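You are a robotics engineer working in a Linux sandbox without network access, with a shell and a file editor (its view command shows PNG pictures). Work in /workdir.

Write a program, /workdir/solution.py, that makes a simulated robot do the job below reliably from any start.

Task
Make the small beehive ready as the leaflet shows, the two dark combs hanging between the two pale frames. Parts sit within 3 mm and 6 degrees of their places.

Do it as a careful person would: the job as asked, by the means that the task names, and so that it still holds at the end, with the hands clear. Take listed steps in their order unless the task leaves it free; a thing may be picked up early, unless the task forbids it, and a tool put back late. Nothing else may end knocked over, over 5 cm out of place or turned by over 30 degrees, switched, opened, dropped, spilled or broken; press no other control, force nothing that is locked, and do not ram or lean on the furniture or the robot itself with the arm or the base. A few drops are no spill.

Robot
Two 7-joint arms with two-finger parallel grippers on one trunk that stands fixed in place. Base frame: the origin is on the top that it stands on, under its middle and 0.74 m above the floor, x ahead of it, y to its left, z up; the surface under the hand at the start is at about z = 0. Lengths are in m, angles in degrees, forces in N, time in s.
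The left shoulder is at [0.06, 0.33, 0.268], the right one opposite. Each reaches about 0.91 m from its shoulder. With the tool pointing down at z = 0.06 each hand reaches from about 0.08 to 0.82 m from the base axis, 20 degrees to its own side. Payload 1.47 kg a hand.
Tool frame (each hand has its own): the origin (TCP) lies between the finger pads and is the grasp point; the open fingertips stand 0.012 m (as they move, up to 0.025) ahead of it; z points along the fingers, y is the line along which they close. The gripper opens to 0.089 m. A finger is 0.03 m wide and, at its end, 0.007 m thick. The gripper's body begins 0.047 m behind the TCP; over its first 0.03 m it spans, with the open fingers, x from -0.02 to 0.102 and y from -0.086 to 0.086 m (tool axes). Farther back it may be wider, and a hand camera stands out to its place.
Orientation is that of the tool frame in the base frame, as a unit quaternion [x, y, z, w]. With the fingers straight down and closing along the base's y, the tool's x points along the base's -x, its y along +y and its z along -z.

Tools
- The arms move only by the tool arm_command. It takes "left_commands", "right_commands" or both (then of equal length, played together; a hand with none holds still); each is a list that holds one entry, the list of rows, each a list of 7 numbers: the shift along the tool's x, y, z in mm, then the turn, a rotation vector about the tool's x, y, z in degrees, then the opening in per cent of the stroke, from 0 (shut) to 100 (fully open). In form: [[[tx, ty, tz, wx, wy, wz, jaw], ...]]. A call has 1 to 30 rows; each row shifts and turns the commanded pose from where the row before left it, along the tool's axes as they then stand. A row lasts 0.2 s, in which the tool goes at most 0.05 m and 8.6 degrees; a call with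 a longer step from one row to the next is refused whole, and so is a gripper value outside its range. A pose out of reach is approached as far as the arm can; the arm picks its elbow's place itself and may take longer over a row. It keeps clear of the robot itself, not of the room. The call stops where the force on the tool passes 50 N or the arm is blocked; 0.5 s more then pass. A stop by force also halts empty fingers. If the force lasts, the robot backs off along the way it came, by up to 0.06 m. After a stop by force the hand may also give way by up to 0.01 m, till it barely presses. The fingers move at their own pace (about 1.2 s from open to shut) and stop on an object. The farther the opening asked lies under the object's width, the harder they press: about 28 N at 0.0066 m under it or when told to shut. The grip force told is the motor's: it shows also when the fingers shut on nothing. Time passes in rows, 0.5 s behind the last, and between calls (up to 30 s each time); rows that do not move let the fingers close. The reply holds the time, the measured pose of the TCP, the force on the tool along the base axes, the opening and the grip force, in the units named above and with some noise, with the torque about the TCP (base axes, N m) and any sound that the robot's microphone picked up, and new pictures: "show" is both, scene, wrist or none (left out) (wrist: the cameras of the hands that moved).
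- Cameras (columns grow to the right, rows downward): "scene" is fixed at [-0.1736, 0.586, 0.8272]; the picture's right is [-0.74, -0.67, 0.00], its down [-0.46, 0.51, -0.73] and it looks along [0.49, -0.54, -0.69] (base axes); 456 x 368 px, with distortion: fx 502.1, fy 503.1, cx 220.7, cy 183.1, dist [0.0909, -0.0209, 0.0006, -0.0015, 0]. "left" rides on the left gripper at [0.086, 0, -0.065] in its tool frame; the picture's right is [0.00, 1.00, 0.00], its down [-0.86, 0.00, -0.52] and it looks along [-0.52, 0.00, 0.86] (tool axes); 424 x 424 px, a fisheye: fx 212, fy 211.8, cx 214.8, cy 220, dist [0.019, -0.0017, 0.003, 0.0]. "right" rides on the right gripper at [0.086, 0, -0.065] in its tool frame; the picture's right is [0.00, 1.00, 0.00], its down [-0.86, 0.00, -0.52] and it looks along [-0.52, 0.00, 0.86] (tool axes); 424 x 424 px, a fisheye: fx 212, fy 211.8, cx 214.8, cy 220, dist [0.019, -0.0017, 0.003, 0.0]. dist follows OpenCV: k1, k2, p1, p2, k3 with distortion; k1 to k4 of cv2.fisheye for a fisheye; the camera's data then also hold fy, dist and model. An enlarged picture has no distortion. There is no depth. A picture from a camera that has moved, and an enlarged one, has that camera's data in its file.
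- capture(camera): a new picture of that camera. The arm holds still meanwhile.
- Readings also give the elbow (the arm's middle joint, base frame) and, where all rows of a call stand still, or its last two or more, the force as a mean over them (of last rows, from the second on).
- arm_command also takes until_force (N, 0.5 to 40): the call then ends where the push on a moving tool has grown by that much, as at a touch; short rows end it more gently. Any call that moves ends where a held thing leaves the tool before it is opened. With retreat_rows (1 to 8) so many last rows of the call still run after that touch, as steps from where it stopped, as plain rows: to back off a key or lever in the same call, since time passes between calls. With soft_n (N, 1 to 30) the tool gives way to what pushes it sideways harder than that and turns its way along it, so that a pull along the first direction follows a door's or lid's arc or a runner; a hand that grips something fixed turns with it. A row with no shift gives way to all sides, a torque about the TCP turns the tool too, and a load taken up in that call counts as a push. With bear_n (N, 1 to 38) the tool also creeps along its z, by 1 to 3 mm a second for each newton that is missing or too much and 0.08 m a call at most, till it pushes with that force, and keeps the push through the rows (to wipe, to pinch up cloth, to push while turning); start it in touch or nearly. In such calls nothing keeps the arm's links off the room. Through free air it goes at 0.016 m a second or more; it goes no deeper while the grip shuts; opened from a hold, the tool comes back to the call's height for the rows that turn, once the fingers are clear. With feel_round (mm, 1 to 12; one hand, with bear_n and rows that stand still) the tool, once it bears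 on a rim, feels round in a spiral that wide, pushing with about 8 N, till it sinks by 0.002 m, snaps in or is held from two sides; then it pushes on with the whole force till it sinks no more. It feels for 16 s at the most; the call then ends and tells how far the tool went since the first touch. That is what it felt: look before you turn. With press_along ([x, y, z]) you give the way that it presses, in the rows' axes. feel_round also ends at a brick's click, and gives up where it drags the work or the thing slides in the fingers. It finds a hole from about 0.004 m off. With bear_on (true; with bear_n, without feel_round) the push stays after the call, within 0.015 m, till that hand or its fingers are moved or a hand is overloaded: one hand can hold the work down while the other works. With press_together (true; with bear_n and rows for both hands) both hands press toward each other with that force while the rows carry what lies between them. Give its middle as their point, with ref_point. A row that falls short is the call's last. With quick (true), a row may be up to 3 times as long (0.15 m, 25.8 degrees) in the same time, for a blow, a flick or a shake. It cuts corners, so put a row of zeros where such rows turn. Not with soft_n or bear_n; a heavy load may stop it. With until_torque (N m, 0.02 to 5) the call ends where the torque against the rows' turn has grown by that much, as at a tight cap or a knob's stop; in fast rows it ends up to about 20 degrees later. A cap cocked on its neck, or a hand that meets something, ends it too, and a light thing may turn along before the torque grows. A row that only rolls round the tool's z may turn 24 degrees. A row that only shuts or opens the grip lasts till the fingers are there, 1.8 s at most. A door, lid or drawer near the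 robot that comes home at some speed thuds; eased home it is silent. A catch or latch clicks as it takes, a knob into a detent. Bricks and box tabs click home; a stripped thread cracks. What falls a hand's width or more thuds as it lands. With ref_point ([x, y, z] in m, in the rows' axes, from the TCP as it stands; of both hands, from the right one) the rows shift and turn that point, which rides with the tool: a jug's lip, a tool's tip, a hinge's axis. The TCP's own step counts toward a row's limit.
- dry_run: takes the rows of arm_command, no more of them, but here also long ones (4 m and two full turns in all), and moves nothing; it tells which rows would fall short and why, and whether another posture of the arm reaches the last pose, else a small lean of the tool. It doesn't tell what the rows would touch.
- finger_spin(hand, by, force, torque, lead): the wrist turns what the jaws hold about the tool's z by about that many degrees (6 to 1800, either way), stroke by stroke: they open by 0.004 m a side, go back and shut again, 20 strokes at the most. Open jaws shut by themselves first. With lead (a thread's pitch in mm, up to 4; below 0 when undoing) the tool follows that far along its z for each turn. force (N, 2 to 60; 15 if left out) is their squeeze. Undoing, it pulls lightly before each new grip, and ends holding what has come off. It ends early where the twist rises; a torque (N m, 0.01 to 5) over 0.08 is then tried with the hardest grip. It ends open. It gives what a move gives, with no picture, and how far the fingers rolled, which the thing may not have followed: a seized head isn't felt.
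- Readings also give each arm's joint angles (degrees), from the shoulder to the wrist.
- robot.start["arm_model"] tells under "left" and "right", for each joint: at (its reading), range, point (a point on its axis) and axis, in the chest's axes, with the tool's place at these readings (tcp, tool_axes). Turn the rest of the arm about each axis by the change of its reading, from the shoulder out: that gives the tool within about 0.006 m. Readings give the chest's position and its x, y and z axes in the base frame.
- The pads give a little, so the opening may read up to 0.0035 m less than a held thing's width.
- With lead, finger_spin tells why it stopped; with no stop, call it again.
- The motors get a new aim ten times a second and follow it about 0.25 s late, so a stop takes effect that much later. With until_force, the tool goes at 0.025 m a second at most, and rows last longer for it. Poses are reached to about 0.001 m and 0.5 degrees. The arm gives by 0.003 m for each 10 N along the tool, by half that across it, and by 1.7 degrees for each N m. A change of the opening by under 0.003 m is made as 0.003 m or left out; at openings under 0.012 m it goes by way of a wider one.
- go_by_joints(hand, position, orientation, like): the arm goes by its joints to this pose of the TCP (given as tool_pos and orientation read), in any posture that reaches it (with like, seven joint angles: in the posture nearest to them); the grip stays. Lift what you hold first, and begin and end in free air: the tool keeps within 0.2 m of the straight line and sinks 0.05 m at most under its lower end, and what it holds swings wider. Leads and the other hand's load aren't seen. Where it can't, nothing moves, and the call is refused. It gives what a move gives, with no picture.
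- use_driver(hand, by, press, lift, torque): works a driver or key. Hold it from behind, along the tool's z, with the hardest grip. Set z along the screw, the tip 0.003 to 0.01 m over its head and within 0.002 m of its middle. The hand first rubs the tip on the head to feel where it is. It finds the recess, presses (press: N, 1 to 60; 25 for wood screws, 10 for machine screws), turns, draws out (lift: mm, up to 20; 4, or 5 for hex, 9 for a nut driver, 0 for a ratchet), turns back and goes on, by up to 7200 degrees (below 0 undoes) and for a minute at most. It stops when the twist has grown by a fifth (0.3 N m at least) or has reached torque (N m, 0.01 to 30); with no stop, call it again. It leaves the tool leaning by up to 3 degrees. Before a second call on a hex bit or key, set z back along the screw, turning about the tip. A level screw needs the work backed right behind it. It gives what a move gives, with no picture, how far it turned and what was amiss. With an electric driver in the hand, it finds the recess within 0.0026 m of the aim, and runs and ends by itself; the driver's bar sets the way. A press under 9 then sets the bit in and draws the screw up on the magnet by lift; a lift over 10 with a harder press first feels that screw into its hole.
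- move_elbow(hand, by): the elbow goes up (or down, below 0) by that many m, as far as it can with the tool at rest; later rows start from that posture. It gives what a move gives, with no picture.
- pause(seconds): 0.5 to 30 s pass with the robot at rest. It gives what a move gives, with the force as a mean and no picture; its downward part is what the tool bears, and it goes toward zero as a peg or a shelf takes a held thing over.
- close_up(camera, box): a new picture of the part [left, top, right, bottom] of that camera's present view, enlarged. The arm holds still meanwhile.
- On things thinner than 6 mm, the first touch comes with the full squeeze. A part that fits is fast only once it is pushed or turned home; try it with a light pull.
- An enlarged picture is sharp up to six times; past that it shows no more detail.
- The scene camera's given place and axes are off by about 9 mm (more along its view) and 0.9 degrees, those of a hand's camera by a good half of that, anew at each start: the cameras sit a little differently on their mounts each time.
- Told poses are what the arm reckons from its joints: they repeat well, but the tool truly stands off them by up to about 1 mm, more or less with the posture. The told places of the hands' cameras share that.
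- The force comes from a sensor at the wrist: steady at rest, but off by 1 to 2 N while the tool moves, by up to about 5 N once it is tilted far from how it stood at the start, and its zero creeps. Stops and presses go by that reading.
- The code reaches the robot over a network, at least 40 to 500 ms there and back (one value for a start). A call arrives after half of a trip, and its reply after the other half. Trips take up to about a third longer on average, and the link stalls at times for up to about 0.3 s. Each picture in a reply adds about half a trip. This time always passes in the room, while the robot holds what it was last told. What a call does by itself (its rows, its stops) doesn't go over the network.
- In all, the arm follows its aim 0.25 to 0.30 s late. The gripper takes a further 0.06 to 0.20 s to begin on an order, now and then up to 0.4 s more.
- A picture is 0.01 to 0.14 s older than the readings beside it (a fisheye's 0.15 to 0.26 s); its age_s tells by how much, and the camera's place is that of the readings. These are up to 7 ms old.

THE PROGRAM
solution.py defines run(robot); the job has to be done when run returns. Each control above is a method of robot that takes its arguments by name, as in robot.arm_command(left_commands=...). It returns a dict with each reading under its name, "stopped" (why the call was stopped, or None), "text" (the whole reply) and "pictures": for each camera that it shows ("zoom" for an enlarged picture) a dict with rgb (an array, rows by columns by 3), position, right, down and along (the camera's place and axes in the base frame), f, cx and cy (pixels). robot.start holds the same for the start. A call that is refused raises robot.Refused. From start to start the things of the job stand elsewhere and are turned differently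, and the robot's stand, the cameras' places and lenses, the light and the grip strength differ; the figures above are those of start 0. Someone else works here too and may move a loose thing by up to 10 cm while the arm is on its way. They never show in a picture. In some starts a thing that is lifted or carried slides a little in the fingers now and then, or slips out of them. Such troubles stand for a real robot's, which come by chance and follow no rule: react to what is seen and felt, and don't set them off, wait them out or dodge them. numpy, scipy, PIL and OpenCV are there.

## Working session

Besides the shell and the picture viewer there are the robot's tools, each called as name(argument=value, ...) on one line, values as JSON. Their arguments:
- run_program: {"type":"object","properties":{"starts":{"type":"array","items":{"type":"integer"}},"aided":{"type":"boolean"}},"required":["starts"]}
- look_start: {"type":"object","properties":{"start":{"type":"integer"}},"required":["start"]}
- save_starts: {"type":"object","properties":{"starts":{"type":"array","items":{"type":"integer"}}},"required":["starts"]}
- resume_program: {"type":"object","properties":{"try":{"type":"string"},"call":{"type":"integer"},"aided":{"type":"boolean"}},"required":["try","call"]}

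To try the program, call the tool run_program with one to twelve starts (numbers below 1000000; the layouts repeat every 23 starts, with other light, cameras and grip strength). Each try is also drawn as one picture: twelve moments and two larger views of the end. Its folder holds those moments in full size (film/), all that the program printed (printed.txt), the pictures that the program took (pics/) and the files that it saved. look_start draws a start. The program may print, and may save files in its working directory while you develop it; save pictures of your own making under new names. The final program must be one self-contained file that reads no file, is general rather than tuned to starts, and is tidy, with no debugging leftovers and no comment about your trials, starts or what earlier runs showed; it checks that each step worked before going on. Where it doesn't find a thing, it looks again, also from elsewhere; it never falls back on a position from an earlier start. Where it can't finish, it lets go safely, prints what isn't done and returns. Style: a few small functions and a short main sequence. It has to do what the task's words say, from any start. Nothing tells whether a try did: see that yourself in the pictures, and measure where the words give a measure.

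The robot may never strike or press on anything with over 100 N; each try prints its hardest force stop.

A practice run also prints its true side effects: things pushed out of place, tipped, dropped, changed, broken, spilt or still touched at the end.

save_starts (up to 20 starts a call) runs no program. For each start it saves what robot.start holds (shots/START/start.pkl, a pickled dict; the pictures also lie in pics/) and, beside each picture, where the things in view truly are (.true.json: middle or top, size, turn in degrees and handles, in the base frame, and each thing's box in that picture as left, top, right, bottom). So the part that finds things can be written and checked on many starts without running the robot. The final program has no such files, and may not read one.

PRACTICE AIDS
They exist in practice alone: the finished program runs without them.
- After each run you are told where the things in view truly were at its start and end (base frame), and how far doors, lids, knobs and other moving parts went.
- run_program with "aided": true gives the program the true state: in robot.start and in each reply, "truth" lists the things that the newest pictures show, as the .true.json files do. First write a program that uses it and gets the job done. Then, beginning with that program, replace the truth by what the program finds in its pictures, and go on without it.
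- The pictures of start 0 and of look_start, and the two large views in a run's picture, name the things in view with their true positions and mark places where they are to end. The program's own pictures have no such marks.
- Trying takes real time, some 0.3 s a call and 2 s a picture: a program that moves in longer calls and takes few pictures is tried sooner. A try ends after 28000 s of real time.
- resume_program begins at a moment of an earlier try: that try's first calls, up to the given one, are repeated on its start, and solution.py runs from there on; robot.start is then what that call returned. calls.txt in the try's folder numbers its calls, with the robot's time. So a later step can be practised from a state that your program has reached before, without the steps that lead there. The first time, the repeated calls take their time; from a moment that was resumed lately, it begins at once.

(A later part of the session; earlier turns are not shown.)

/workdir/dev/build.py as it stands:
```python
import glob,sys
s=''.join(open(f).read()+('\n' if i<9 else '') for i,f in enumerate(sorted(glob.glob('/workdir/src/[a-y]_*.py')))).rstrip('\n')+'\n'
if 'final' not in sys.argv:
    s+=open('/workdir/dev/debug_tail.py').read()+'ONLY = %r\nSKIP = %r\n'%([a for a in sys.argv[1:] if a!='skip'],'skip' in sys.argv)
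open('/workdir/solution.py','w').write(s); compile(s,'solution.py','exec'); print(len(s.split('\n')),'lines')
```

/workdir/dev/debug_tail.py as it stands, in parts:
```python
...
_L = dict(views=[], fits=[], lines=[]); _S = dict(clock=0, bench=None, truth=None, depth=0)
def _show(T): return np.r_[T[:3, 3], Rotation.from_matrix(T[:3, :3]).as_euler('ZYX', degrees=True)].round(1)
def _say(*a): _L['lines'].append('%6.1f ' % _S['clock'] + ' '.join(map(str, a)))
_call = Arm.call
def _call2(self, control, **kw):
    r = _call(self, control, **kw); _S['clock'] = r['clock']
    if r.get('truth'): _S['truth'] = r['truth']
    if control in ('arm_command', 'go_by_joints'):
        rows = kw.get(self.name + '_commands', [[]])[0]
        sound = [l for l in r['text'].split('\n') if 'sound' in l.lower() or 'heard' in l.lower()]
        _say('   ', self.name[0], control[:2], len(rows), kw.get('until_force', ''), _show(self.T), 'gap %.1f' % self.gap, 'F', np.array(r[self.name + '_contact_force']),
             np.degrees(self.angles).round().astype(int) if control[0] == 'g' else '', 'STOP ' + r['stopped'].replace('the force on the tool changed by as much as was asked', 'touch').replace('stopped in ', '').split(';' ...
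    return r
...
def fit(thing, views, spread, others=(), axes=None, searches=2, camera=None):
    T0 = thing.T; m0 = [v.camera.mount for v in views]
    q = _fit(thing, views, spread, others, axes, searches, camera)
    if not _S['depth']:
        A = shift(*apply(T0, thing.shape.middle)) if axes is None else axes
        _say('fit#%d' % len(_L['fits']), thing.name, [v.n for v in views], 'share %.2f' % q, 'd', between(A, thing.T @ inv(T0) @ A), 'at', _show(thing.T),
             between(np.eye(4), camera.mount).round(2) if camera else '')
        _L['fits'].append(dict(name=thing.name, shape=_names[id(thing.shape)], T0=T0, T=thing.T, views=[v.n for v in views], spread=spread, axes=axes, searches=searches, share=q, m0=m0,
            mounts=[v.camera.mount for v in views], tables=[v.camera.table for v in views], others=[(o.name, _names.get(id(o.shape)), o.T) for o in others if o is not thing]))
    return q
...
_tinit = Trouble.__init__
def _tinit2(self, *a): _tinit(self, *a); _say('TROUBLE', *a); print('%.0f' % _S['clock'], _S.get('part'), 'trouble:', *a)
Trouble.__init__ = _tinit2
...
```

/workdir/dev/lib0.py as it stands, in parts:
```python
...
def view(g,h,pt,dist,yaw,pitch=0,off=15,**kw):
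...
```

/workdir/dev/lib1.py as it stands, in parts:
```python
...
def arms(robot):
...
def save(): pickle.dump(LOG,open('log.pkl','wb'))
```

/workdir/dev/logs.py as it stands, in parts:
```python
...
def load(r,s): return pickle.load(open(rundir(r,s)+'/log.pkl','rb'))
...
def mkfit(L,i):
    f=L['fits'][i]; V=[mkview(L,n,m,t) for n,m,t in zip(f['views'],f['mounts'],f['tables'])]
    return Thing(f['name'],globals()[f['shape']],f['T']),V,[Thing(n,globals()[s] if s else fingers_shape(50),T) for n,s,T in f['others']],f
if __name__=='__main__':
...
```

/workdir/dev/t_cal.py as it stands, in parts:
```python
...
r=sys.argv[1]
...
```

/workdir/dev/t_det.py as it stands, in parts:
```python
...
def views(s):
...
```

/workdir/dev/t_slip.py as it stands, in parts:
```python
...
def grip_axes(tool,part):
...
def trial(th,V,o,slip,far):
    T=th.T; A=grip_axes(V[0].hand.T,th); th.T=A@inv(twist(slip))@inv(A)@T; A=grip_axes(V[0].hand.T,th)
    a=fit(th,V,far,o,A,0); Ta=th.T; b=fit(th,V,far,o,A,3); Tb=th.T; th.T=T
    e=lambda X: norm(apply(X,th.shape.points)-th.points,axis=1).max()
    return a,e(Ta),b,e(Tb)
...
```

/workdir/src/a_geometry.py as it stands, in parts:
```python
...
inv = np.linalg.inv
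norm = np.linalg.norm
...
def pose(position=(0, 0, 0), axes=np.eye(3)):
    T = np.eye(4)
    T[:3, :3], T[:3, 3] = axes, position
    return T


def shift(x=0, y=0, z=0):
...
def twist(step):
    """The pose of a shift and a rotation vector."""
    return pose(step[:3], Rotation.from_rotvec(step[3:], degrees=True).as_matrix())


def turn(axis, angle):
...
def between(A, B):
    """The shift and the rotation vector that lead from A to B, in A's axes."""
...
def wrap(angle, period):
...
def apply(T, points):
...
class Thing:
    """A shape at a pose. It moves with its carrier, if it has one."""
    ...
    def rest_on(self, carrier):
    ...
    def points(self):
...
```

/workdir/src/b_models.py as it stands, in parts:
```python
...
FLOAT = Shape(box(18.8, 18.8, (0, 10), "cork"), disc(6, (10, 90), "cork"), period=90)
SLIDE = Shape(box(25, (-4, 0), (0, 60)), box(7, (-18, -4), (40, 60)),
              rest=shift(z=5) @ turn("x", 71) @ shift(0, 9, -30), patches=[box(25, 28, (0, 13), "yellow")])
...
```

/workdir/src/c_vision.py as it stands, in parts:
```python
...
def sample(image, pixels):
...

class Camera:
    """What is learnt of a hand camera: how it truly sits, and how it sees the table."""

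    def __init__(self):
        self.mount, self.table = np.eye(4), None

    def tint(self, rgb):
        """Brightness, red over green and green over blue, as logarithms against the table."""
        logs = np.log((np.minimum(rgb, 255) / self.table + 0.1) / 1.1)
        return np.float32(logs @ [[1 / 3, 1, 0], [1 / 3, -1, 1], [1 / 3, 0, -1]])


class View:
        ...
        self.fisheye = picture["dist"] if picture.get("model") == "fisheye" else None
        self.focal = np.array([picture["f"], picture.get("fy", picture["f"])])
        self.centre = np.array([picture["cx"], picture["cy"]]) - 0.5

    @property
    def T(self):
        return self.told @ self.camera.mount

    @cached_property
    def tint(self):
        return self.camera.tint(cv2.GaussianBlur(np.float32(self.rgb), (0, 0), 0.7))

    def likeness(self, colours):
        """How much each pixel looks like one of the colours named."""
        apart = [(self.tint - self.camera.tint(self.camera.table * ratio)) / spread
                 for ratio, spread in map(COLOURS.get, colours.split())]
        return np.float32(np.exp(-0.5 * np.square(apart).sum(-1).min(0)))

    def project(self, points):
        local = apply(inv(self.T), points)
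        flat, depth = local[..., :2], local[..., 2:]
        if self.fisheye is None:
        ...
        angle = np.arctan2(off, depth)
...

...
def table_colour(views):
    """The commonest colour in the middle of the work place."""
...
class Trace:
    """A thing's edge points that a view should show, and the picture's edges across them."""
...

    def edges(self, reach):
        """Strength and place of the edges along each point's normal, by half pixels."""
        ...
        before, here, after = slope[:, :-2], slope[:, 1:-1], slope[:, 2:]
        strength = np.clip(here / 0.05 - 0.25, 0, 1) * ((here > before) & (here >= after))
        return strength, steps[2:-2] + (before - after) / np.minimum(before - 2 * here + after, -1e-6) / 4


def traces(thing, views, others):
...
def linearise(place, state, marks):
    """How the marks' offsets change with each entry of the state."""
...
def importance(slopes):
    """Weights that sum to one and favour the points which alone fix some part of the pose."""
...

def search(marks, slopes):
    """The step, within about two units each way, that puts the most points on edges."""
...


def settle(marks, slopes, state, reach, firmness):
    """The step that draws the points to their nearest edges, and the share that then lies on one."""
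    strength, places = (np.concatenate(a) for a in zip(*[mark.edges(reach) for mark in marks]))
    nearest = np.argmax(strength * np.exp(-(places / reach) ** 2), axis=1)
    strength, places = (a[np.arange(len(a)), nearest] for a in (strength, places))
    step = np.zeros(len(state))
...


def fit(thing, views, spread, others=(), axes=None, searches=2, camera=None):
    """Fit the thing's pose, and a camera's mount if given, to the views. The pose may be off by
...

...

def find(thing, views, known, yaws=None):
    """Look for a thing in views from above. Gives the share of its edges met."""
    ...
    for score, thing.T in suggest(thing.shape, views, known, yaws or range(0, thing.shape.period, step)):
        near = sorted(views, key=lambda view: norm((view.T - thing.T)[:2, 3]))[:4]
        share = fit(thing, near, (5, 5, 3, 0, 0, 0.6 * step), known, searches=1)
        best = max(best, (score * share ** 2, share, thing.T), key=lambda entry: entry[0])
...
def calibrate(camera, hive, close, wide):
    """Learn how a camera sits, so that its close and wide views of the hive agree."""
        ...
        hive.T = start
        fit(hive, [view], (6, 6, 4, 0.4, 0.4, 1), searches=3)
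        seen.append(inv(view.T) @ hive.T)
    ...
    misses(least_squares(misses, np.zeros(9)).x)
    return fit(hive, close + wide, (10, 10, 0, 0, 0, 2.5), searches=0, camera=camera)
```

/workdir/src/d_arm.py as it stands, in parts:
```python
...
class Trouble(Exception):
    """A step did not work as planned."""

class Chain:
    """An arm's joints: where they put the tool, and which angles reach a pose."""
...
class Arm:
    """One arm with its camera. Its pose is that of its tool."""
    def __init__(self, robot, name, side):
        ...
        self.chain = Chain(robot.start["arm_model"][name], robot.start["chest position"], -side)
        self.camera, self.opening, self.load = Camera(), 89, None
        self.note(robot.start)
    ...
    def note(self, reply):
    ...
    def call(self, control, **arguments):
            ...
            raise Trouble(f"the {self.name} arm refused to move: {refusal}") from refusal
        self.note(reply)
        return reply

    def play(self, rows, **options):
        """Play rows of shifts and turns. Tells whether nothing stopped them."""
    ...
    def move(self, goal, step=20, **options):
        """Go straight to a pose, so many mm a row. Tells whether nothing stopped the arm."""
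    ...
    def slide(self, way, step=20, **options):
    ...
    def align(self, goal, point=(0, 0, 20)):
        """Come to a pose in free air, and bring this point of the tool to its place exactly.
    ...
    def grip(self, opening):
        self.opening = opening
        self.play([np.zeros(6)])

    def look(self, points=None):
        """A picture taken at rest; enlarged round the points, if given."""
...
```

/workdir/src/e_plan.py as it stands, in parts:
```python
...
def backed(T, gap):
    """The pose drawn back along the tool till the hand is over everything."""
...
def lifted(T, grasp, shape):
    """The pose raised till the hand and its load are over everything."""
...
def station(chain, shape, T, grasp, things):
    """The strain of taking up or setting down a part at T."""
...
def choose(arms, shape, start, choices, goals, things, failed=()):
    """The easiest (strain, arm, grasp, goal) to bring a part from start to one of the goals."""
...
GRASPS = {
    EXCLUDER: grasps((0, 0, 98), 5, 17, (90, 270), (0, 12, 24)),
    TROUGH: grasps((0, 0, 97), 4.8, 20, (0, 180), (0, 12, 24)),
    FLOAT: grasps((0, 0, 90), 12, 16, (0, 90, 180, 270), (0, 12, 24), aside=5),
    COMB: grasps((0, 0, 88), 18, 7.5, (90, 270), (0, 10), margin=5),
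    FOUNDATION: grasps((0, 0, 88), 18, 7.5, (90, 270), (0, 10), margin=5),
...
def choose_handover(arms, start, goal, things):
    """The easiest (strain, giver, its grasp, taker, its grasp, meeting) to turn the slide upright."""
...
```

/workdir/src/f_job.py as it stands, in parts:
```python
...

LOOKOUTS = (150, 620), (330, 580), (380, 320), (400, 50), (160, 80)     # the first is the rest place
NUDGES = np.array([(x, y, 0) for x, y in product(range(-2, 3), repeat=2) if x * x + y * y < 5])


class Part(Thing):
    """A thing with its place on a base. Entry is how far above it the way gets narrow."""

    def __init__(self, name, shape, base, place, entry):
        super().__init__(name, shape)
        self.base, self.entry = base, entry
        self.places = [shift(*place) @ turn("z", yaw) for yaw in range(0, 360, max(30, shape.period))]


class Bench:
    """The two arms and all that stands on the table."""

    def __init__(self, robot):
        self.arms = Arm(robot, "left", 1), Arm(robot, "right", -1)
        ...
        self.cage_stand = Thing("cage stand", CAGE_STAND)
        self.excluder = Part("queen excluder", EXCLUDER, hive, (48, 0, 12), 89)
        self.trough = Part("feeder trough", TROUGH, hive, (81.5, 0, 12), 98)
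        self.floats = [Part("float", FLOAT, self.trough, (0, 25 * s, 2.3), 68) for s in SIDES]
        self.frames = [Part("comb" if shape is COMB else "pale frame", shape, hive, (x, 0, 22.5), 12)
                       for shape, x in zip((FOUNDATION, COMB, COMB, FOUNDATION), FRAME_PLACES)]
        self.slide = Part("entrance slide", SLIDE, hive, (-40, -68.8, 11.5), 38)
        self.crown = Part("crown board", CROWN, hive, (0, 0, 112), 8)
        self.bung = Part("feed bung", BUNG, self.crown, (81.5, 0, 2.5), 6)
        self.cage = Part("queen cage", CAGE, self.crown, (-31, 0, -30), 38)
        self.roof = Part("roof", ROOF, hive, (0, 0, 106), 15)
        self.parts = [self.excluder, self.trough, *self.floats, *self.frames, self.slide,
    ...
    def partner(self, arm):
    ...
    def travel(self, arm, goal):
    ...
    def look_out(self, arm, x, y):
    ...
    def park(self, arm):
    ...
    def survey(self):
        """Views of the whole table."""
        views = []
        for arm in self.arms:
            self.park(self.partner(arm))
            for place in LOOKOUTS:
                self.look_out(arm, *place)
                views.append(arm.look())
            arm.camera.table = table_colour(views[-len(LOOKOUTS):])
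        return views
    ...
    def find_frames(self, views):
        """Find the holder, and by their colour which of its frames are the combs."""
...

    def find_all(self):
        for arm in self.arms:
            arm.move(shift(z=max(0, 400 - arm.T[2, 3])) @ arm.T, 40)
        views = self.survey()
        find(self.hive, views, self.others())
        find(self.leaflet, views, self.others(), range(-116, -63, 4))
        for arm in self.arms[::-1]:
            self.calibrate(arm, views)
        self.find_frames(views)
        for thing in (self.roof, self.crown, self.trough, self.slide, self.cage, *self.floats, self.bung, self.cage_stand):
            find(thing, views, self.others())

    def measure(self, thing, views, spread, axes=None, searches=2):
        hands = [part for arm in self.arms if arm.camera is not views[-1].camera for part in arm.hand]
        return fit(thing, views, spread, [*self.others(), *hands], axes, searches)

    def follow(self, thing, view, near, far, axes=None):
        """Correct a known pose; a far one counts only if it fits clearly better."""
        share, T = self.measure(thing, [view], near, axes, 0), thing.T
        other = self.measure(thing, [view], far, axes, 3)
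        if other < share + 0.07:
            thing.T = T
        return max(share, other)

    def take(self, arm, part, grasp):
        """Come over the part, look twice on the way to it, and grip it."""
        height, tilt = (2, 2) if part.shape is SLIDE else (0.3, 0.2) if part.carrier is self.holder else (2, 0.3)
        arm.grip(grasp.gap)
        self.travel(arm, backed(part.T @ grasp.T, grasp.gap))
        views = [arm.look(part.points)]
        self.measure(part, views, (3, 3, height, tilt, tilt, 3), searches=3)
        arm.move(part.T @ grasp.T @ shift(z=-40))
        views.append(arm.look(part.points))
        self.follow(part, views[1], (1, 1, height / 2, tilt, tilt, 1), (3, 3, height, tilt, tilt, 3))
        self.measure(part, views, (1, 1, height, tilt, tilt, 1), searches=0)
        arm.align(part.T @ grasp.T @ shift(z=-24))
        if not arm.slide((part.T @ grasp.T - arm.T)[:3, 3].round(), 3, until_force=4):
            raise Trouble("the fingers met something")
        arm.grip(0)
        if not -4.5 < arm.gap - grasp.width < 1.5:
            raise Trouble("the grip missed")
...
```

```bash
cd /workdir/src; python3 - <<'EOF'
s=open('c_vision.py').read()
a=s.index('def search(marks'); b=s.index('def settle(')
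s=s[:a]+'''def search(marks, slopes, moves, effort):
    """The state, within about two units each way, that puts the most points on edges."""
    random = np.random.default_rng(0)
    weights = importance(slopes)
    picks = np.bincount(np.searchsorted(np.cumsum(weights), np.arange(0.002, 1, 0.005)), minlength=len(weights))
    picks = np.split(picks, np.cumsum([len(mark.points) for mark in marks]))
    size = np.percentile(norm(slopes, axis=0), 90)
    states = np.zeros((1, 6))
    for scale, count in ((2.3, 60 * effort), (0.5, effort), (0.2, effort), (0.07, effort)):
        steps = random.uniform(-scale, scale, (count, len(states), 6))
        steps[0] = 0
        states = (states + steps).reshape(-1, 6)
        poses = moves(states)
        score = sum(mark.support(poses, pick, max(1, size * min(scale, 0.6) / 3)) for mark, pick in zip(marks, picks))
        states = states[np.argsort(0.004 * (states ** 2).sum(1) - score / 200)[:25]]
    return states[0]


'''+s[b:]
s=s.replace('''    def edges(self, reach):''','''    def support(self, poses, weights, blur):
        """For each pose, the weight of the points that then lie near an edge of their direction."""
        used = np.flatnonzero(weights)
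        kinds = np.rint(np.arctan2(*self.across[used].T[::-1]) * 8 / np.pi).astype(int) % 8
        soft = np.minimum(cv2.GaussianBlur(self.view.ridges, (0, 0), blur) * 2.5 * blur, 1)
        pixels = self.view.project(self.points[used] @ poses[:, :3, :3].swapaxes(1, 2) + poses[:, None, :3, 3])
        columns, rows = np.rint(pixels).astype(int).clip(0, np.array(soft.shape[1::-1]) - 1).transpose(2, 0, 1)
        return soft[rows, columns, kinds] @ weights[used]

    def edges(self, reach):''')
s=s.replace('''    def likeness(self, colours):''','''    @cached_property
    def ridges(self):
        """The strength of the picture's edges, for each of eight directions."""
        down, right = np.gradient(self.tint * np.float32((1, 1.5, 1.5)), axis=(0, 1))
        pixels, layers = np.indices(self.rgb.shape[:2])[::-1].transpose(1, 2, 0), []
        for angle in np.arange(8) * np.pi / 8:
            way = np.float32([np.cos(angle), np.sin(angle)])
            slope, other = (norm(right * a + down * b, axis=2) for a, b in (way, way[::-1] * (-1, 1)))
            peak = (slope > sample(slope, pixels - way)) & (slope >= sample(slope, pixels + way))
            layers.append(strength_of(slope) * (peak & (other < 0.6 * slope)))
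        return np.dstack(layers)

    def likeness(self, colours):''')
s=s.replace('''class Camera:''','''def strength_of(slope):
    return np.clip(slope / 0.05 - 0.25, 0, 1)


class Camera:''').replace("strength = np.clip(here / 0.05 - 0.25, 0, 1) * (","strength = strength_of(here) * (")
a=s.index('def fit(thing'); b=s.index('def find(')
s=s[:a]+'''def fit(thing, views, spread, others=(), axes=None, effort=60, camera=None):
    """Fit the thing's pose, and a camera's mount if given, to the views. The pose may be off by
    spread along and about axes (upright ones through its middle); with no effort to search, by a
    fifth of that. Gives the share of edges met."""
    start, axes = thing.T, shift(*thing.middle) if axes is None else axes
    mount = camera and camera.mount
    others = [other for other in others if other is not thing]

    def moves(states):
        return axes @ twist(states[..., :6] * spread) @ inv(axes) @ start

    def place(state):
        thing.T = moves(state)
        if camera:
            camera.mount = mount @ twist(state[6:] * (15, 15, 15, 2.5, 2.5, 2.5))

    state, share = np.zeros(12 if camera else 6), 0
    for reach in [0] * (effort > 0) + [3, 2, 2]:
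        marks = traces(thing, views, others)
        if sum(len(mark.points) for mark in marks) < 12:
            return 0
        slopes = linearise(place, state, marks)
        if reach:
            step, share = settle(marks, slopes, state, reach, 1 if effort else 25)
        else:
            step = search(marks, slopes, moves, effort)
        state = state + step
        place(state)
    return share


'''+s[b:]
s=s.replace("known, searches=1)","known, effort=20)").replace("(6, 6, 4, 0.4, 0.4, 1), searches=3)","(6, 6, 4, 0.4, 0.4, 1), effort=200)").replace("searches=0, camera","effort=0, camera")
open('c_vision.py','w').write(s)
s=open('a_geometry.py').read()
s=s.replace('''    T = np.eye(4)
    T[:3, :3], T[:3, 3] = axes, position
    return T''','''    T = np.tile(np.eye(4), (*np.shape(position)[:-1], 1, 1))
    T[..., :3, :3], T[..., :3, 3] = axes, position
    return T''').replace("pose(step[:3], Rotation.from_rotvec(step[3:], degrees=True).as_matrix())","pose(step[..., :3], Rotation.from_rotvec(step[..., 3:], degrees=True).as_matrix())")
open('a_geometry.py','w').write(s)
EOF
cd ../dev; sed -i 's/b=fit(th,V,far,o,A,3)/b=fit(th,V,far,o,A,int(os.environ.get("E",100)))/' t_slip.py; OMP_NUM_THREADS=1 python3 t_slip.py 16:5
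```

```text
13 queen excluder  none: near 0.70 far 0.69 (e 0.2) | slip near max 0.56 far e [ 0.3  0.6  6.3 15.1] far share [0.54 0.67] 0.20s
17 queen excluder  none: near 0.68 far 0.68 (e 3.3) | slip near max 0.50 far e [3.2 5.  5.  5.5] far share [0.61 0.67] 0.21s
27 feeder trough   none: near 0.52 far 0.53 (e 0.4) | slip near max 0.35 far e [0.4 0.4 0.4 0.4] far share [0.52 0.53] 0.28s
31 feeder trough   none: near 0.56 far 0.57 (e 0.2) | slip near max 0.35 far e [0.2 0.2 0.2 0.2] far share [0.56 0.57] 0.28s
41 float           none: near 0.62 far 0.71 (e 1.6) | slip near max 0.45 far e [2.  9.7 9.7 9.8] far share [0.59 0.61] 0.24s
46 float           none: near 0.47 far 0.69 (e 5.9) | slip near max 0.51 far e [5.3 6.2 6.4 6.5] far share [0.38 0.69] 0.22s
57 float           none: near 0.65 far 0.64 (e 1.9) | slip near max 0.38 far e [2.3 2.4 2.4 2.5] far share [0.61 0.64] 0.25s
62 float           none: near 0.67 far 0.66 (e 0.7) | slip near max 0.49 far e [0.7 0.9 1.1 7.3] far share [0.58 0.65] 0.24s
73 pale frame      none: near 0.72 far 0.72 (e 0.1) | slip near max 0.54 far e [0.1 0.1 0.1 0.1] far share [0.72 0.72] 0.18s
77 pale frame      none: near 0.73 far 0.73 (e 0.5) | slip near max 0.74 far e [0.4 0.5 0.6 0.9] far share [0.73 0.73] 0.14s
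87 comb            none: near 0.62 far 0.78 (e 0.9) | slip near max 0.44 far e [0.9 0.9 0.9 0.9] far share [0.77 0.78] 0.18s
91 comb            none: near 0.55 far 0.75 (e 4.8) | slip near max 0.51 far e [2.7 2.8 3.5 4.6] far share [0.72 0.73] 0.15s
101 comb            none: near 0.56 far 0.66 (e 0.8) | slip near max 0.53 far e [0.8 0.8 0.8 0.8] far share [0.66 0.66] 0.17s
105 comb            none: near 0.65 far 0.77 (e 6.4) | slip near max 0.54 far e [6.4 6.8 6.8 6.8] far share [0.65 0.77] 0.17s
115 pale frame      none: near 0.73 far 0.73 (e 0.2) | slip near max 0.65 far e [0.3 0.3 0.3 0.4] far share [0.73 0.73] 0.18s
119 pale frame      none: near 0.82 far 0.82 (e 0.5) | slip near max 0.47 far e [0.5 0.6 0.6 0.6] far share [0.82 0.82] 0.21s
133 entrance slide  none: near 0.65 far 0.73 (e 1.5) | slip near max 0.51 far e [1.5 1.6 1.6 1.7] far share [0.7  0.73] 0.20s
137 entrance slide  none: near 0.71 far 0.75 (e 0.1) | slip near max 0.56 far e [0.2 0.2 0.3 0.3] far share [0.74 0.74] 0.16s
```

```bash
cd /workdir/dev; cat > t1.py <<'EOF'
from t_slip import *
L=load(16,5); ims=[]
for i,crop in ((17,(150,280)),(46,(100,330)),(57,(100,330)),(105,(140,290))):
    th,V,o,f=mkfit(L,i); far=(4,.3,4,.3,4,4 if th.shape is FLOAT else .3); A=grip_axes(V[0].hand.T,th)
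    fit(th,V,far,o,A,0); t2=Thing('b',th.shape,th.T); fit(t2,V,far,o,A,100); print(i,between(A,t2.T@inv(th.T)@A))
    k=2; im=cv2.resize(V[0].rgb,None,fx=k,fy=k,interpolation=cv2.INTER_CUBIC)
    for t,c in ((th,(255,0,255)),(t2,(0,255,255))):
        for p in (Trace(t,V[0],o).pixels+.5)*k-.5: cv2.circle(im,tuple((p*16).astype(int)),10,c,-1,cv2.LINE_AA,4)
    ims.append(im[:,crop[0]*k:crop[1]*k])
Image.fromarray(np.hstack(ims)).save('/workdir/pics/a.png')
EOF
OMP_NUM_THREADS=1 python3 t1.py; python3 cmp.py 16 5 float
```

```text
17 [-1.2   0.13  1.23 -0.07  0.86 -0.04]
46 [ 3.22 -0.02 -2.36 -0.01  5.45 -0.07]
57 [-0.44  0.02 -1.41 -0.08 -0.93 -0.05]
105 [-1.25  0.63  2.95  0.09  2.07 -0.05]
v28 #36 float           z  45 true-prior(tool) [ 0.6 -0.   0.3] true-fit [-0.3  0.1  1.8] dyaw 0 tilt 0 share 0.70
v29 #39 float           z  45 true-prior(tool) [-0.3  0.2  1.8] true-fit [-0.2  0.1  1.7] dyaw -0 tilt 0 share 0.67
v30 #41 float           z 204 true-prior(tool) [-0.2  0.6  1.7] true-fit [0.  0.9 1.7] dyaw 0 tilt 1 share 0.70
v31 #46 float           z 136 true-prior(tool) [-0.2  0.1  1.5] true-fit [1.7 0.3 2.3] dyaw -0 tilt 0 share 0.45
v32 #51 float           z  61 true-prior(tool) [ 0.   0.6 -0.8] true-fit [0.6 0.6 2.8] dyaw 0 tilt 0 share 0.84
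v33 #52 float           z  45 true-prior(tool) [-0.2 -0.2  1.9] true-fit [-1.1 -0.3  1.3] dyaw 0 tilt 0 share 0.76
v34 #55 float           z  45 true-prior(tool) [-1.1 -0.3  1.3] true-fit [-1.  -0.4  1.3] dyaw 0 tilt 0 share 0.65
v35 #57 float           z 199 true-prior(tool) [-1.3  0.8  0.8] true-fit [-0.2  0.7  1.1] dyaw 0 tilt 0 share 0.68
v36 #62 float           z 136 true-prior(tool) [0.3 0.7 1.6] true-fit [0.7 0.3 1.3] dyaw 0 tilt 0 share 0.67
v37 #67 float           z  61 true-prior(tool) [ 0.4  0.7 -0.6] true-fit [-1.7  1.3  4. ] dyaw 0 tilt 0 share 0.88
```

View /workdir/pics/a.png

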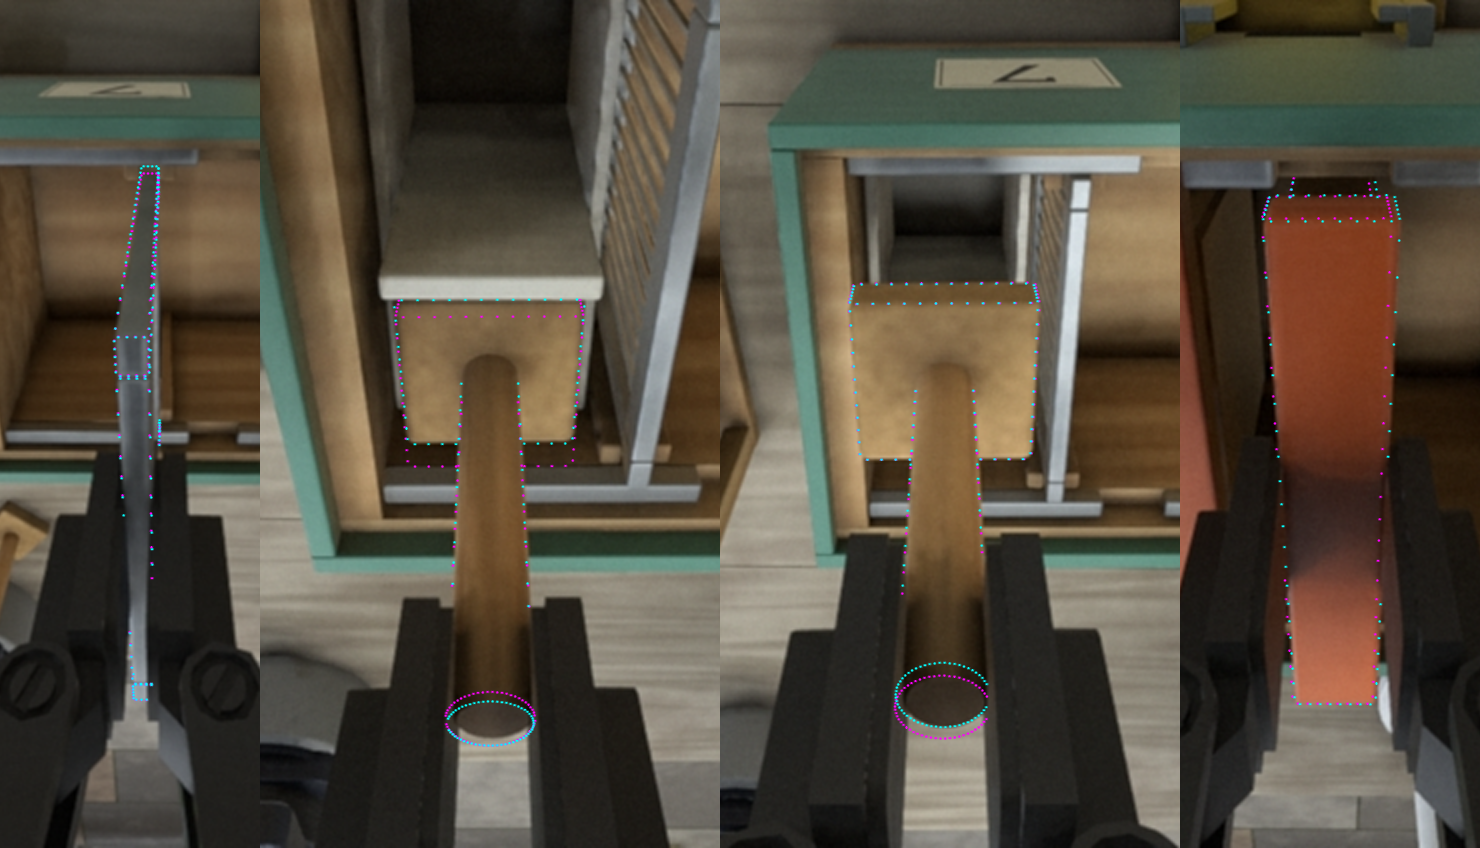

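```bash
cd /workdir/src; python3 - <<'EOF'
s=open('f_job.py').read()
a=s.index('LOOKOUTS ='); b=s.index('class Bench')
s=s[:a]+'''LOOKOUTS = (150, 620), (330, 580), (380, 320), (400, 50), (160, 80)     # the first is the rest place
NUDGES = sorted([(0, 0, -0.5), (0, 0, 0.5), *[(x, y, 0) for x, y in product(range(-2, 3), repeat=2) if x * x + y * y < 5]],
                key=lambda nudge: norm(np.multiply(nudge, (1, 1, 2.2))))
SEEN = 0.4      # a thing is there if this share of its edges is met


class Part(Thing):
    """A thing with its place on a base. From the height entry down to it the way is narrow,
    and within slack of it nothing else can hold the part up."""

    def __init__(self, name, shape, base, place, entry, slack):
        super().__init__(name, shape)
        self.base, self.entry, self.slack = base, entry, slack
        self.places = [shift(*place) @ turn("z", yaw) for yaw in range(0, 360, max(30, shape.period))]


'''+s[b:]
s=s.replace('(48, 0, 12), 89)','(48, 0, 12), 89, 10)').replace('(81.5, 0, 12), 98)','(81.5, 0, 12), 98, 10)').replace('2.3), 68)','2.3), 68, 10)').replace('22.5), 12)','22.5), 12, 3.2)').replace('11.5), 38)','11.5), 38, 10)').replace('112), 8)','112), 8, 3.5)').replace('2.5), 6)','2.5), 6, 2.8)').replace('-30), 38)','-30), 38, 10)').replace('106), 15)','106), 15, 7)')
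a=s.index('    def find_all(')
s=s[:a]+'''    def find_all(self):
        for arm in self.arms:
            arm.move(shift(z=max(0, 400 - arm.T[2, 3])) @ arm.T, 40)
        views = self.survey()
        find(self.hive, views, self.others())
        find(self.leaflet, views, self.others(), range(-116, -63, 4))
        for arm in self.arms[::-1]:
            self.calibrate(arm, views)
        self.find_frames(views)
        self.locate(views)

    def locate(self, views):
        """Make sure of each loose thing, and search for those that are not where they were."""
        loose = [thing for thing in (self.hive, self.roof, self.crown, self.trough, self.slide, self.cage,
                                     *self.floats, self.bung, self.cage_stand) if thing.carrier is None]
        for thing in loose:
            if thing.local is not None and self.measure(thing, nearest(views, thing), (4, 4, 2, 0, 0, 4), effort=0) < SEEN:
                thing.local = None
        for thing in loose:
            if thing.local is None and find(thing, views, self.others()) < SEEN:
                thing.local = None

    def measure(self, thing, views, spread, axes=None, effort=100):
        hands = [part for arm in self.arms if arm.camera is not views[-1].camera for part in arm.hand]
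        return fit(thing, views, spread, [*self.others(), *hands], axes, effort)

    def follow(self, thing, views, spread, axes=None, margin=0.06):
        """Correct a known pose; a far one counts only if it fits clearly better.
        Gives the share of edges met, and whether the thing has moved."""
        share, T = self.measure(thing, views, spread, axes, 0), thing.T
        other = self.measure(thing, views, spread, axes)
        if other < share + margin:
            thing.T = T
        return max(share, other), other >= share + margin

    def take(self, arm, part, grasp):
        """Come over the part, look twice on the way to it, and grip it."""
        height, tilt = (3, 3) if part.shape is SLIDE else (0.5, 0.3) if part.carrier is self.holder else (2, 0.3)
        spread = 4, 4, height, tilt, tilt, 4
        arm.grip(grasp.gap)
        self.travel(arm, backed(part.T @ grasp.T, grasp.gap))
        views = [arm.look(part.points)]
        if self.measure(part, views, spread) < SEEN:
            raise Trouble("it is not where it was")
        arm.move(part.T @ grasp.T @ shift(z=-40))
        views.append(arm.look(part.points))
        share, moved = self.follow(part, views[1:], spread)
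        if share < SEEN:
            raise Trouble("it is not where it was")
        if not moved:
            self.measure(part, views, spread, effort=0)
        arm.align(part.T @ grasp.T @ shift(z=-24))
        if not arm.slide((part.T @ grasp.T - arm.T)[:3, 3].round(), 3, until_force=4):
            raise Trouble("the fingers met something")
        arm.grip(0)
        if not -4.5 < arm.gap - grasp.width < 1.5:
            raise Trouble("the grip missed")
        arm.load, arm.grasp, part.carrier, part.local = part, grasp, arm, inv(arm.T) @ part.T
        part.local = twist(between(np.eye(4), part.local @ grasp.T) * (1, 0, 1, 0, 1, 0)) @ inv(grasp.T)

    def lift(self, arm):
        height = (lifted(arm.T, inv(arm.load.local), arm.load.shape) - arm.T)[2, 3]
        if not (arm.slide((0, 0, 24), 4) and arm.slide((0, 0, height - 24), 12)):
            raise Trouble("it did not come up")

    def let_go(self, arm):
        arm.load = None
        arm.grip(arm.grasp.gap)
        arm.move(arm.T @ shift(z=-24), 6)
        arm.move(backed(arm.T, arm.gap))

    def has_slid(self, arm, views, margin):
        """Measure the load in the fingers. Tells whether it has moved there."""
        part = arm.load
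        y, z = arm.T[:3, 1], part.T[:3, 2]
        axes = pose(apply(arm.T, (0, 0, 15)), Rotation.from_matrix(np.c_[np.cross(y, z), y, z]).as_matrix())
        return self.follow(part, views, (4, 0.5, 4, 0.5, 4, 5 if part.shape is FLOAT else 0.5), axes, margin)[1]

    def sight(self, arm, place):
        """Look at the load and at its place, and correct the base's pose."""
        part = arm.load
        view = arm.look(np.r_[part.points, apply(part.base.T @ place, part.shape.points)])
        self.follow(self.hive, [view], (4, 4, 1, 0, 0, 2))
        if part.base is not self.hive:
            self.measure(part.base, [view], (2.5, 2.5, 2.5, 0, 0, 2.5), effort=0)
        return view

    def put(self, arm):
        """Bring the load over its place, see how it sits in the fingers, and ease it home."""
        part = arm.load
        arm.grasp.held = inv(part.local)
        place = min(part.places, key=lambda place: station(
            arm.chain, part.shape, part.base.T @ place, arm.grasp, self.others(part)))
        lead = 0, 0, 78 * (part in self.frames)
        off_wall = -7 * (part.shape is SLIDE)

        def above(z, x=0, y=0, yaw=0):
            return part.base.T @ shift(x, y, z) @ place @ turn("z", yaw) @ inv(part.local)

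        def height():
            return (apply(part.T, lead) - apply(part.base.T @ place, lead))[2]

        def lower(z, step, force):
            return height() < z + 0.5 or arm.slide((0, 0, z - height()), step, until_force=force)

        self.travel(arm, shift(10, 10, 12) @ lifted(above(0, y=off_wall), inv(part.local), part.shape))
        first = arm.look(part.points)
        arm.slide((-10, -10, -12))
        self.has_slid(arm, [first.carried(arm.hand[0]), self.sight(arm, place)], 0.04)
        arm.align(above(height(), y=off_wall), apply(part.local, lead))
        if not lower(part.entry + 8, 5, 5):
            raise Trouble("it met something")
        for x, y, yaw in NUDGES:
            if self.has_slid(arm, [self.sight(arm, place)], 0.13):
                raise Slid("it slid in the fingers")
            arm.align(above(part.entry + 4, x, y, yaw), apply(part.local, lead))
            if lower(max(4, part.entry - 14), 1.5, 3) and lower(4, 5, 5):
                lower(-10, 1, 3)
            if height() < part.slack:
                break
            arm.slide((0, 0, max(2, part.entry + 4 - height())), 5)
        else:
            raise Trouble("it would not go in")
        part.T = shift(z=-height()) @ part.T
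        part.rest_on(part.base)
        self.let_go(arm)
        self.follow(part, [arm.look(part.points)], (3, 3, 2, 2, 2, 3), margin=0.15)

    def fetch(self, part):
        """Get the part into a hand that can put it in its place."""
        goals = [part.base.T @ place for place in part.places]
        if part.local is None:
            raise Trouble("it is not to be seen")
        if part is self.slide:
            _, giver, edges, arm, grasp, T = choose_handover(self.arms, part.T, goals[0], self.others(part))
            if giver is None:
                raise Trouble("no arm can reach it")
            self.park(arm)
            self.take(giver, part, edges)
            self.lift(giver)
            self.travel(giver, T @ edges.T)
            self.take(arm, part, grasp)
            self.let_go(giver)
            self.park(giver)
        else:
            _, arm, grasp, _ = choose(self.arms, part.shape, part.T, GRASPS[part.shape], goals, self.others(part))
            if arm is None:
                raise Trouble("no arm can reach it")
            self.park(self.partner(arm))
            self.take(arm, part, grasp)
            self.lift(arm)

    def draw_back(self, arm):
        """Raise the hand over everything, with its load if it still has one."""
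        if arm.load:
            arm.grip(0)
            if arm.gap > arm.grasp.width - 4.5:
                return self.lift(arm)
            arm.load.rest_on(None)
            arm.load = None
        arm.grip(max(arm.opening, arm.gap + 6))
        arm.move(backed(arm.T, arm.gap), 10)

    def install(self, part):
        for attempt in range(5):
            try:
                if part.carrier not in self.arms:
                    self.fetch(part)
                return self.put(part.carrier)
            except Trouble as trouble:
                print(f"{part.name}: {trouble}")
                for arm in self.arms:
                    if arm.T[2, 3] < 350:
                        self.draw_back(arm)
                if not isinstance(trouble, Slid):
                    self.locate(self.survey())
        raise Trouble("it failed again and again")


def run(robot):
    bench = Bench(robot)
    bench.find_all()
    for part in bench.parts:
        bench.install(part)
    for arm in bench.arms:
        bench.park(arm)
'''
s=s.replace("        arm.grasp.held = inv(part.local)\n","")
s=s.replace('''        for arm in self.arms:
            self.park(self.partner(arm))
            for place in LOOKOUTS:
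                self.look_out(arm, *place)
                views.append(arm.look())
            arm.camera.table = table_colour(views[-len(LOOKOUTS):])''','''        for arm in [arm for arm in self.arms if not arm.load]:
            self.park(self.partner(arm))
            for place in LOOKOUTS:
                self.look_out(arm, *place)
                views.append(arm.look())
            arm.camera.table = table_colour(views[-len(LOOKOUTS):])
            self.park(arm)''')
open('f_job.py','w').write(s)
s=open('d_arm.py').read()
s=s.replace('''class Chain:''','''class Slid(Trouble):
    """The load has moved in the fingers."""


class Chain:''').replace("self.camera, self.opening, self.load = Camera(), 89, None","self.camera, self.opening, self.load, self.grasp = Camera(), 89, None, None")
s=s.replace('''        self.note(reply)
        return reply''','''        self.note(reply)
        if self.load and self.gap < self.grasp.width / 2:
            raise Trouble("it slipped out of the fingers")
        return reply''').replace("        self.opening = opening\n","        self.opening = opening\n")
open('d_arm.py','w').write(s)
s=open('c_vision.py').read()
s=s.replace('''    @cached_property
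    def tint(self):''','''    def carried(self, hand):
        """The picture as if taken where the hand is now, to measure what the hand holds."""
        self.told, self.hand = hand.T @ inv(self.hand.T) @ self.told, hand
        return self

    @cached_property
    def tint(self):''')
s=s.replace('''        near = sorted(views, key=lambda view: norm((view.T - thing.T)[:2, 3]))[:4]
        share = fit(thing, near, (5''','''        share = fit(thing, nearest(views, thing), (5''').replace('''def find(thing''','''def nearest(views, thing):
    return sorted(views, key=lambda view: norm((view.T - thing.T)[:2, 3]))[:4]


def find(thing''').replace("    nearest = np.argmax","    best = np.argmax").replace("a[np.arange(len(a)), nearest]","a[np.arange(len(a)), best]")
open('c_vision.py','w').write(s)
s=open('f_job.py').read()
s=s.replace('''        if arm.load:
            arm.grip(0)
            if arm.gap > arm.grasp.width - 4.5:
                return self.lift(arm)
            arm.load.rest_on(None)
            arm.load = None
''','''        part, arm.load = arm.load, None
        if part:
            arm.grip(0)
            if arm.gap > arm.grasp.width - 4.5 and arm.gap > 2:
                arm.load = part
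                return self.lift(arm)
            part.rest_on(None)
''').replace("if arm.T[2, 3] < 350:","if arm.load or arm.T[2, 3] < 350:")
open('f_job.py','w').write(s)
s=open('../dev/debug_tail.py').read()
s=s.replace("def fit(thing, views, spread, others=(), axes=None, searches=2, camera=None):","def fit(thing, views, spread, others=(), axes=None, effort=60, camera=None):").replace("axes, searches, camera)","axes, effort, camera)").replace("searches=searches,","effort=effort, told=[(v.told, v.hand.T) for v in views],")
s=s.replace("'fit#%d' % len(_L['fits']), thing.name,","'fit#%d%s' % (len(_L['fits']), '*' if effort else ''), thing.name,")
s=s.replace("""    r = _call(self, control, **kw); _S['clock'] = r['clock']
    if r.get('truth'): _S['truth'] = r['truth']
""","""    load, self.load = self.load, None
    try: r = _call(self, control, **kw)
    finally: self.load = load
    _S['clock'] = r['clock']
    if r.get('truth'): _S['truth'] = r['truth']; _watch(self, r['truth'])
""").replace("""*sound)
    return r""","""*sound)
    if self.load and self.gap < self.grasp.width / 2: raise Trouble("it slipped out of the fingers")
    return r""")
s=s.replace("_call = Arm.call\n","""_NM = {'pale frame': 'foundation frame', 'comb': 'comb frame', 'float': 'cork float', 'roof': 'hive roof'}
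def _watch(arm, truth):
    p = arm.load
    if not p: _S[arm.name] = None; return
    tr = [t for t in truth if t['name'] == _NM.get(p.name, p.name)]
    if not tr: return
    t = min(tr, key=lambda t: norm(np.multiply(t['centre'], 1000) - p.middle)); c = apply(inv(arm.T), np.multiply(t['centre'], 1000))
    old = _S.get(arm.name)
    if old is None or old[0] is not p or norm(c - old[1]) > 2.2:
        _S[arm.name] = p, c
        if old and old[0] is p: _say('SLIP', p.name, 'by', c - old[1], 'tilt', t['tilt'], 'dyaw %.0f' % wrap(t['yaw'] - _show(p.T)[3], min(p.shape.period, 180)), 'z %.0f' % (1000 * t['centre'][2]))
_call = Arm.call
""")
s=s.replace("; print('%.0f' % _S['clock'], _S.get('part'), 'trouble:', *a)","")
open('../dev/debug_tail.py','w').write(s)
s=open('../dev/logs.py').read()
s=s.replace("    return Thing(f['name']","    for v,(told,hand) in zip(V,f.get('told',[])): v.told=told; v.hand.T=hand\n    return Thing(f['name']")
open('../dev/logs.py','w').write(s)
EOF
cd ../dev; cat t_cal.py; python3 build.py skip
```

```text
from logs import *
from data import truth
r=sys.argv[1]
_fit=fit
def fit(*a,**k):
    q=_fit(*a,**k); print('%.2f'%q,end=' '); return q
import core; core.fit=fit
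for s in sys.argv[2:]:
    L=load(r,s); tr=[t for t in truth(int(s)%23) if t['name']=='hive box'][0]
    T=shift(tr['centre'][0]*1000,tr['centre'][1]*1000)@turn('z',tr['yaw'])@shift(0,14.5)
    for arm in('left','right'):
        cam=Camera(); V=[mkview(L,n,0,0,cam) for n,v in enumerate(L['views'][:18]) if v['arm']==arm]
        wide=[v for v in V if v.fisheye is not None]; cam.table=table_colour(wide)
        h=Thing('hive',HIVE,L['fits'][0]['T0'])
        calibrate(cam,h,[v for v in V if v.fisheye is None],wide)
        print(s,arm,between(T,h.T)[[0,1,5]],between(np.eye(4),cam.mount))
1248 lines
```

```bash
cd /workdir/dev; time OMP_NUM_THREADS=1 python3 t_cal.py 16 0 5 10; grep -h "fit#[37] " ../runs/016_start{0,5,10}/log.txt | sed 's/  */ /g'
```

```text
0.78 0.80 0.75 0.75 0 left [-0.07  0.28 -0.45] [-3.68  1.27 -4.65 -0.32  0.21  0.61]
0.84 0.85 0.81 0.78 0 right [-0.03  0.3  -0.36] [ 2.8   1.88  5.71  0.38  0.02 -0.51]
0.69 0.74 0.72 0.66 5 left [ 0.97  0.49 -0.38] [ 0.91 -1.36  1.14  0.41 -0.4   0.1 ]
0.69 0.66 0.73 0.64 5 right [ 0.35 -0.23 -0.34] [ 3.5  -5.12 -1.19 -0.06  0.01 -0.38]
0.81 0.84 0.82 0.76 10 left [ 2.25 -0.69 -0.45] [ -0.98   0.97 -10.49   0.27  -0.7    0.15]
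0.72 0.73 0.72 0.66 10 right [ 1.33 -0.68 -0.41] [-1.89  0.32  4.19  0.1   0.38  0.21]
 56.9 fit#3 hive [12, 13, 14, 7, 8, 9, 10, 11] share 0.78 d [0. 0.1 0. 0. 0. 0.4] at [344.3 10.4 -0. -13.4 0. 0. ] [ 2.8 1.9 5.7 0.4 0. -0.5]
 74.0 fit#7 hive [15, 16, 17, 2, 3, 4, 5, 6] share 0.75 d [ 0.2 0.2 0. 0. 0. -0.5] at [344.2 10.4 0. -13.4 0. 0. ] [-3.7 1.3 -4.7 -0.3 0.2 0.6]
 55.0 fit#3 hive [12, 13, 14, 7, 8, 9, 10, 11] share 0.64 d [-0.1 0.1 0. 0. 0. 0.3] at [ 334.7 -191.9 0. 90.7 0. 0. ] [ 3.5 -5.1 -1.2 -0.1 0. -0.4]
 72.5 fit#7 hive [15, 16, 17, 2, 3, 4, 5, 6] share 0.67 d [-0.2 -0. 0. 0. 0. -0.3] at [ 334. -191.3 0. 90.6 0. 0. ] [ 0.9 -1.4 1.1 0.4 -0.4 0.1]
 53.4 fit#3 hive [12, 13, 14, 7, 8, 9, 10, 11] share 0.66 d [ 0.2 -0.1 0. 0. 0. -0. ] at [ 346.1 -228.8 0. -170.4 0. 0. ] [-1.9 0.3 4.2 0.1 0.4 0.2]
 70.8 fit#7 hive [15, 16, 17, 2, 3, 4, 5, 6] share 0.76 d [-0.9 1.1 -0. 0. 0. -0.4] at [ 345.2 -229. 0. -170.5 0. 0. ] [ -1. 0.8 -10.5 0.2 -0.7 0.1]
real	0m18.770s
user	0m11.894s
sys	0m2.438s
```

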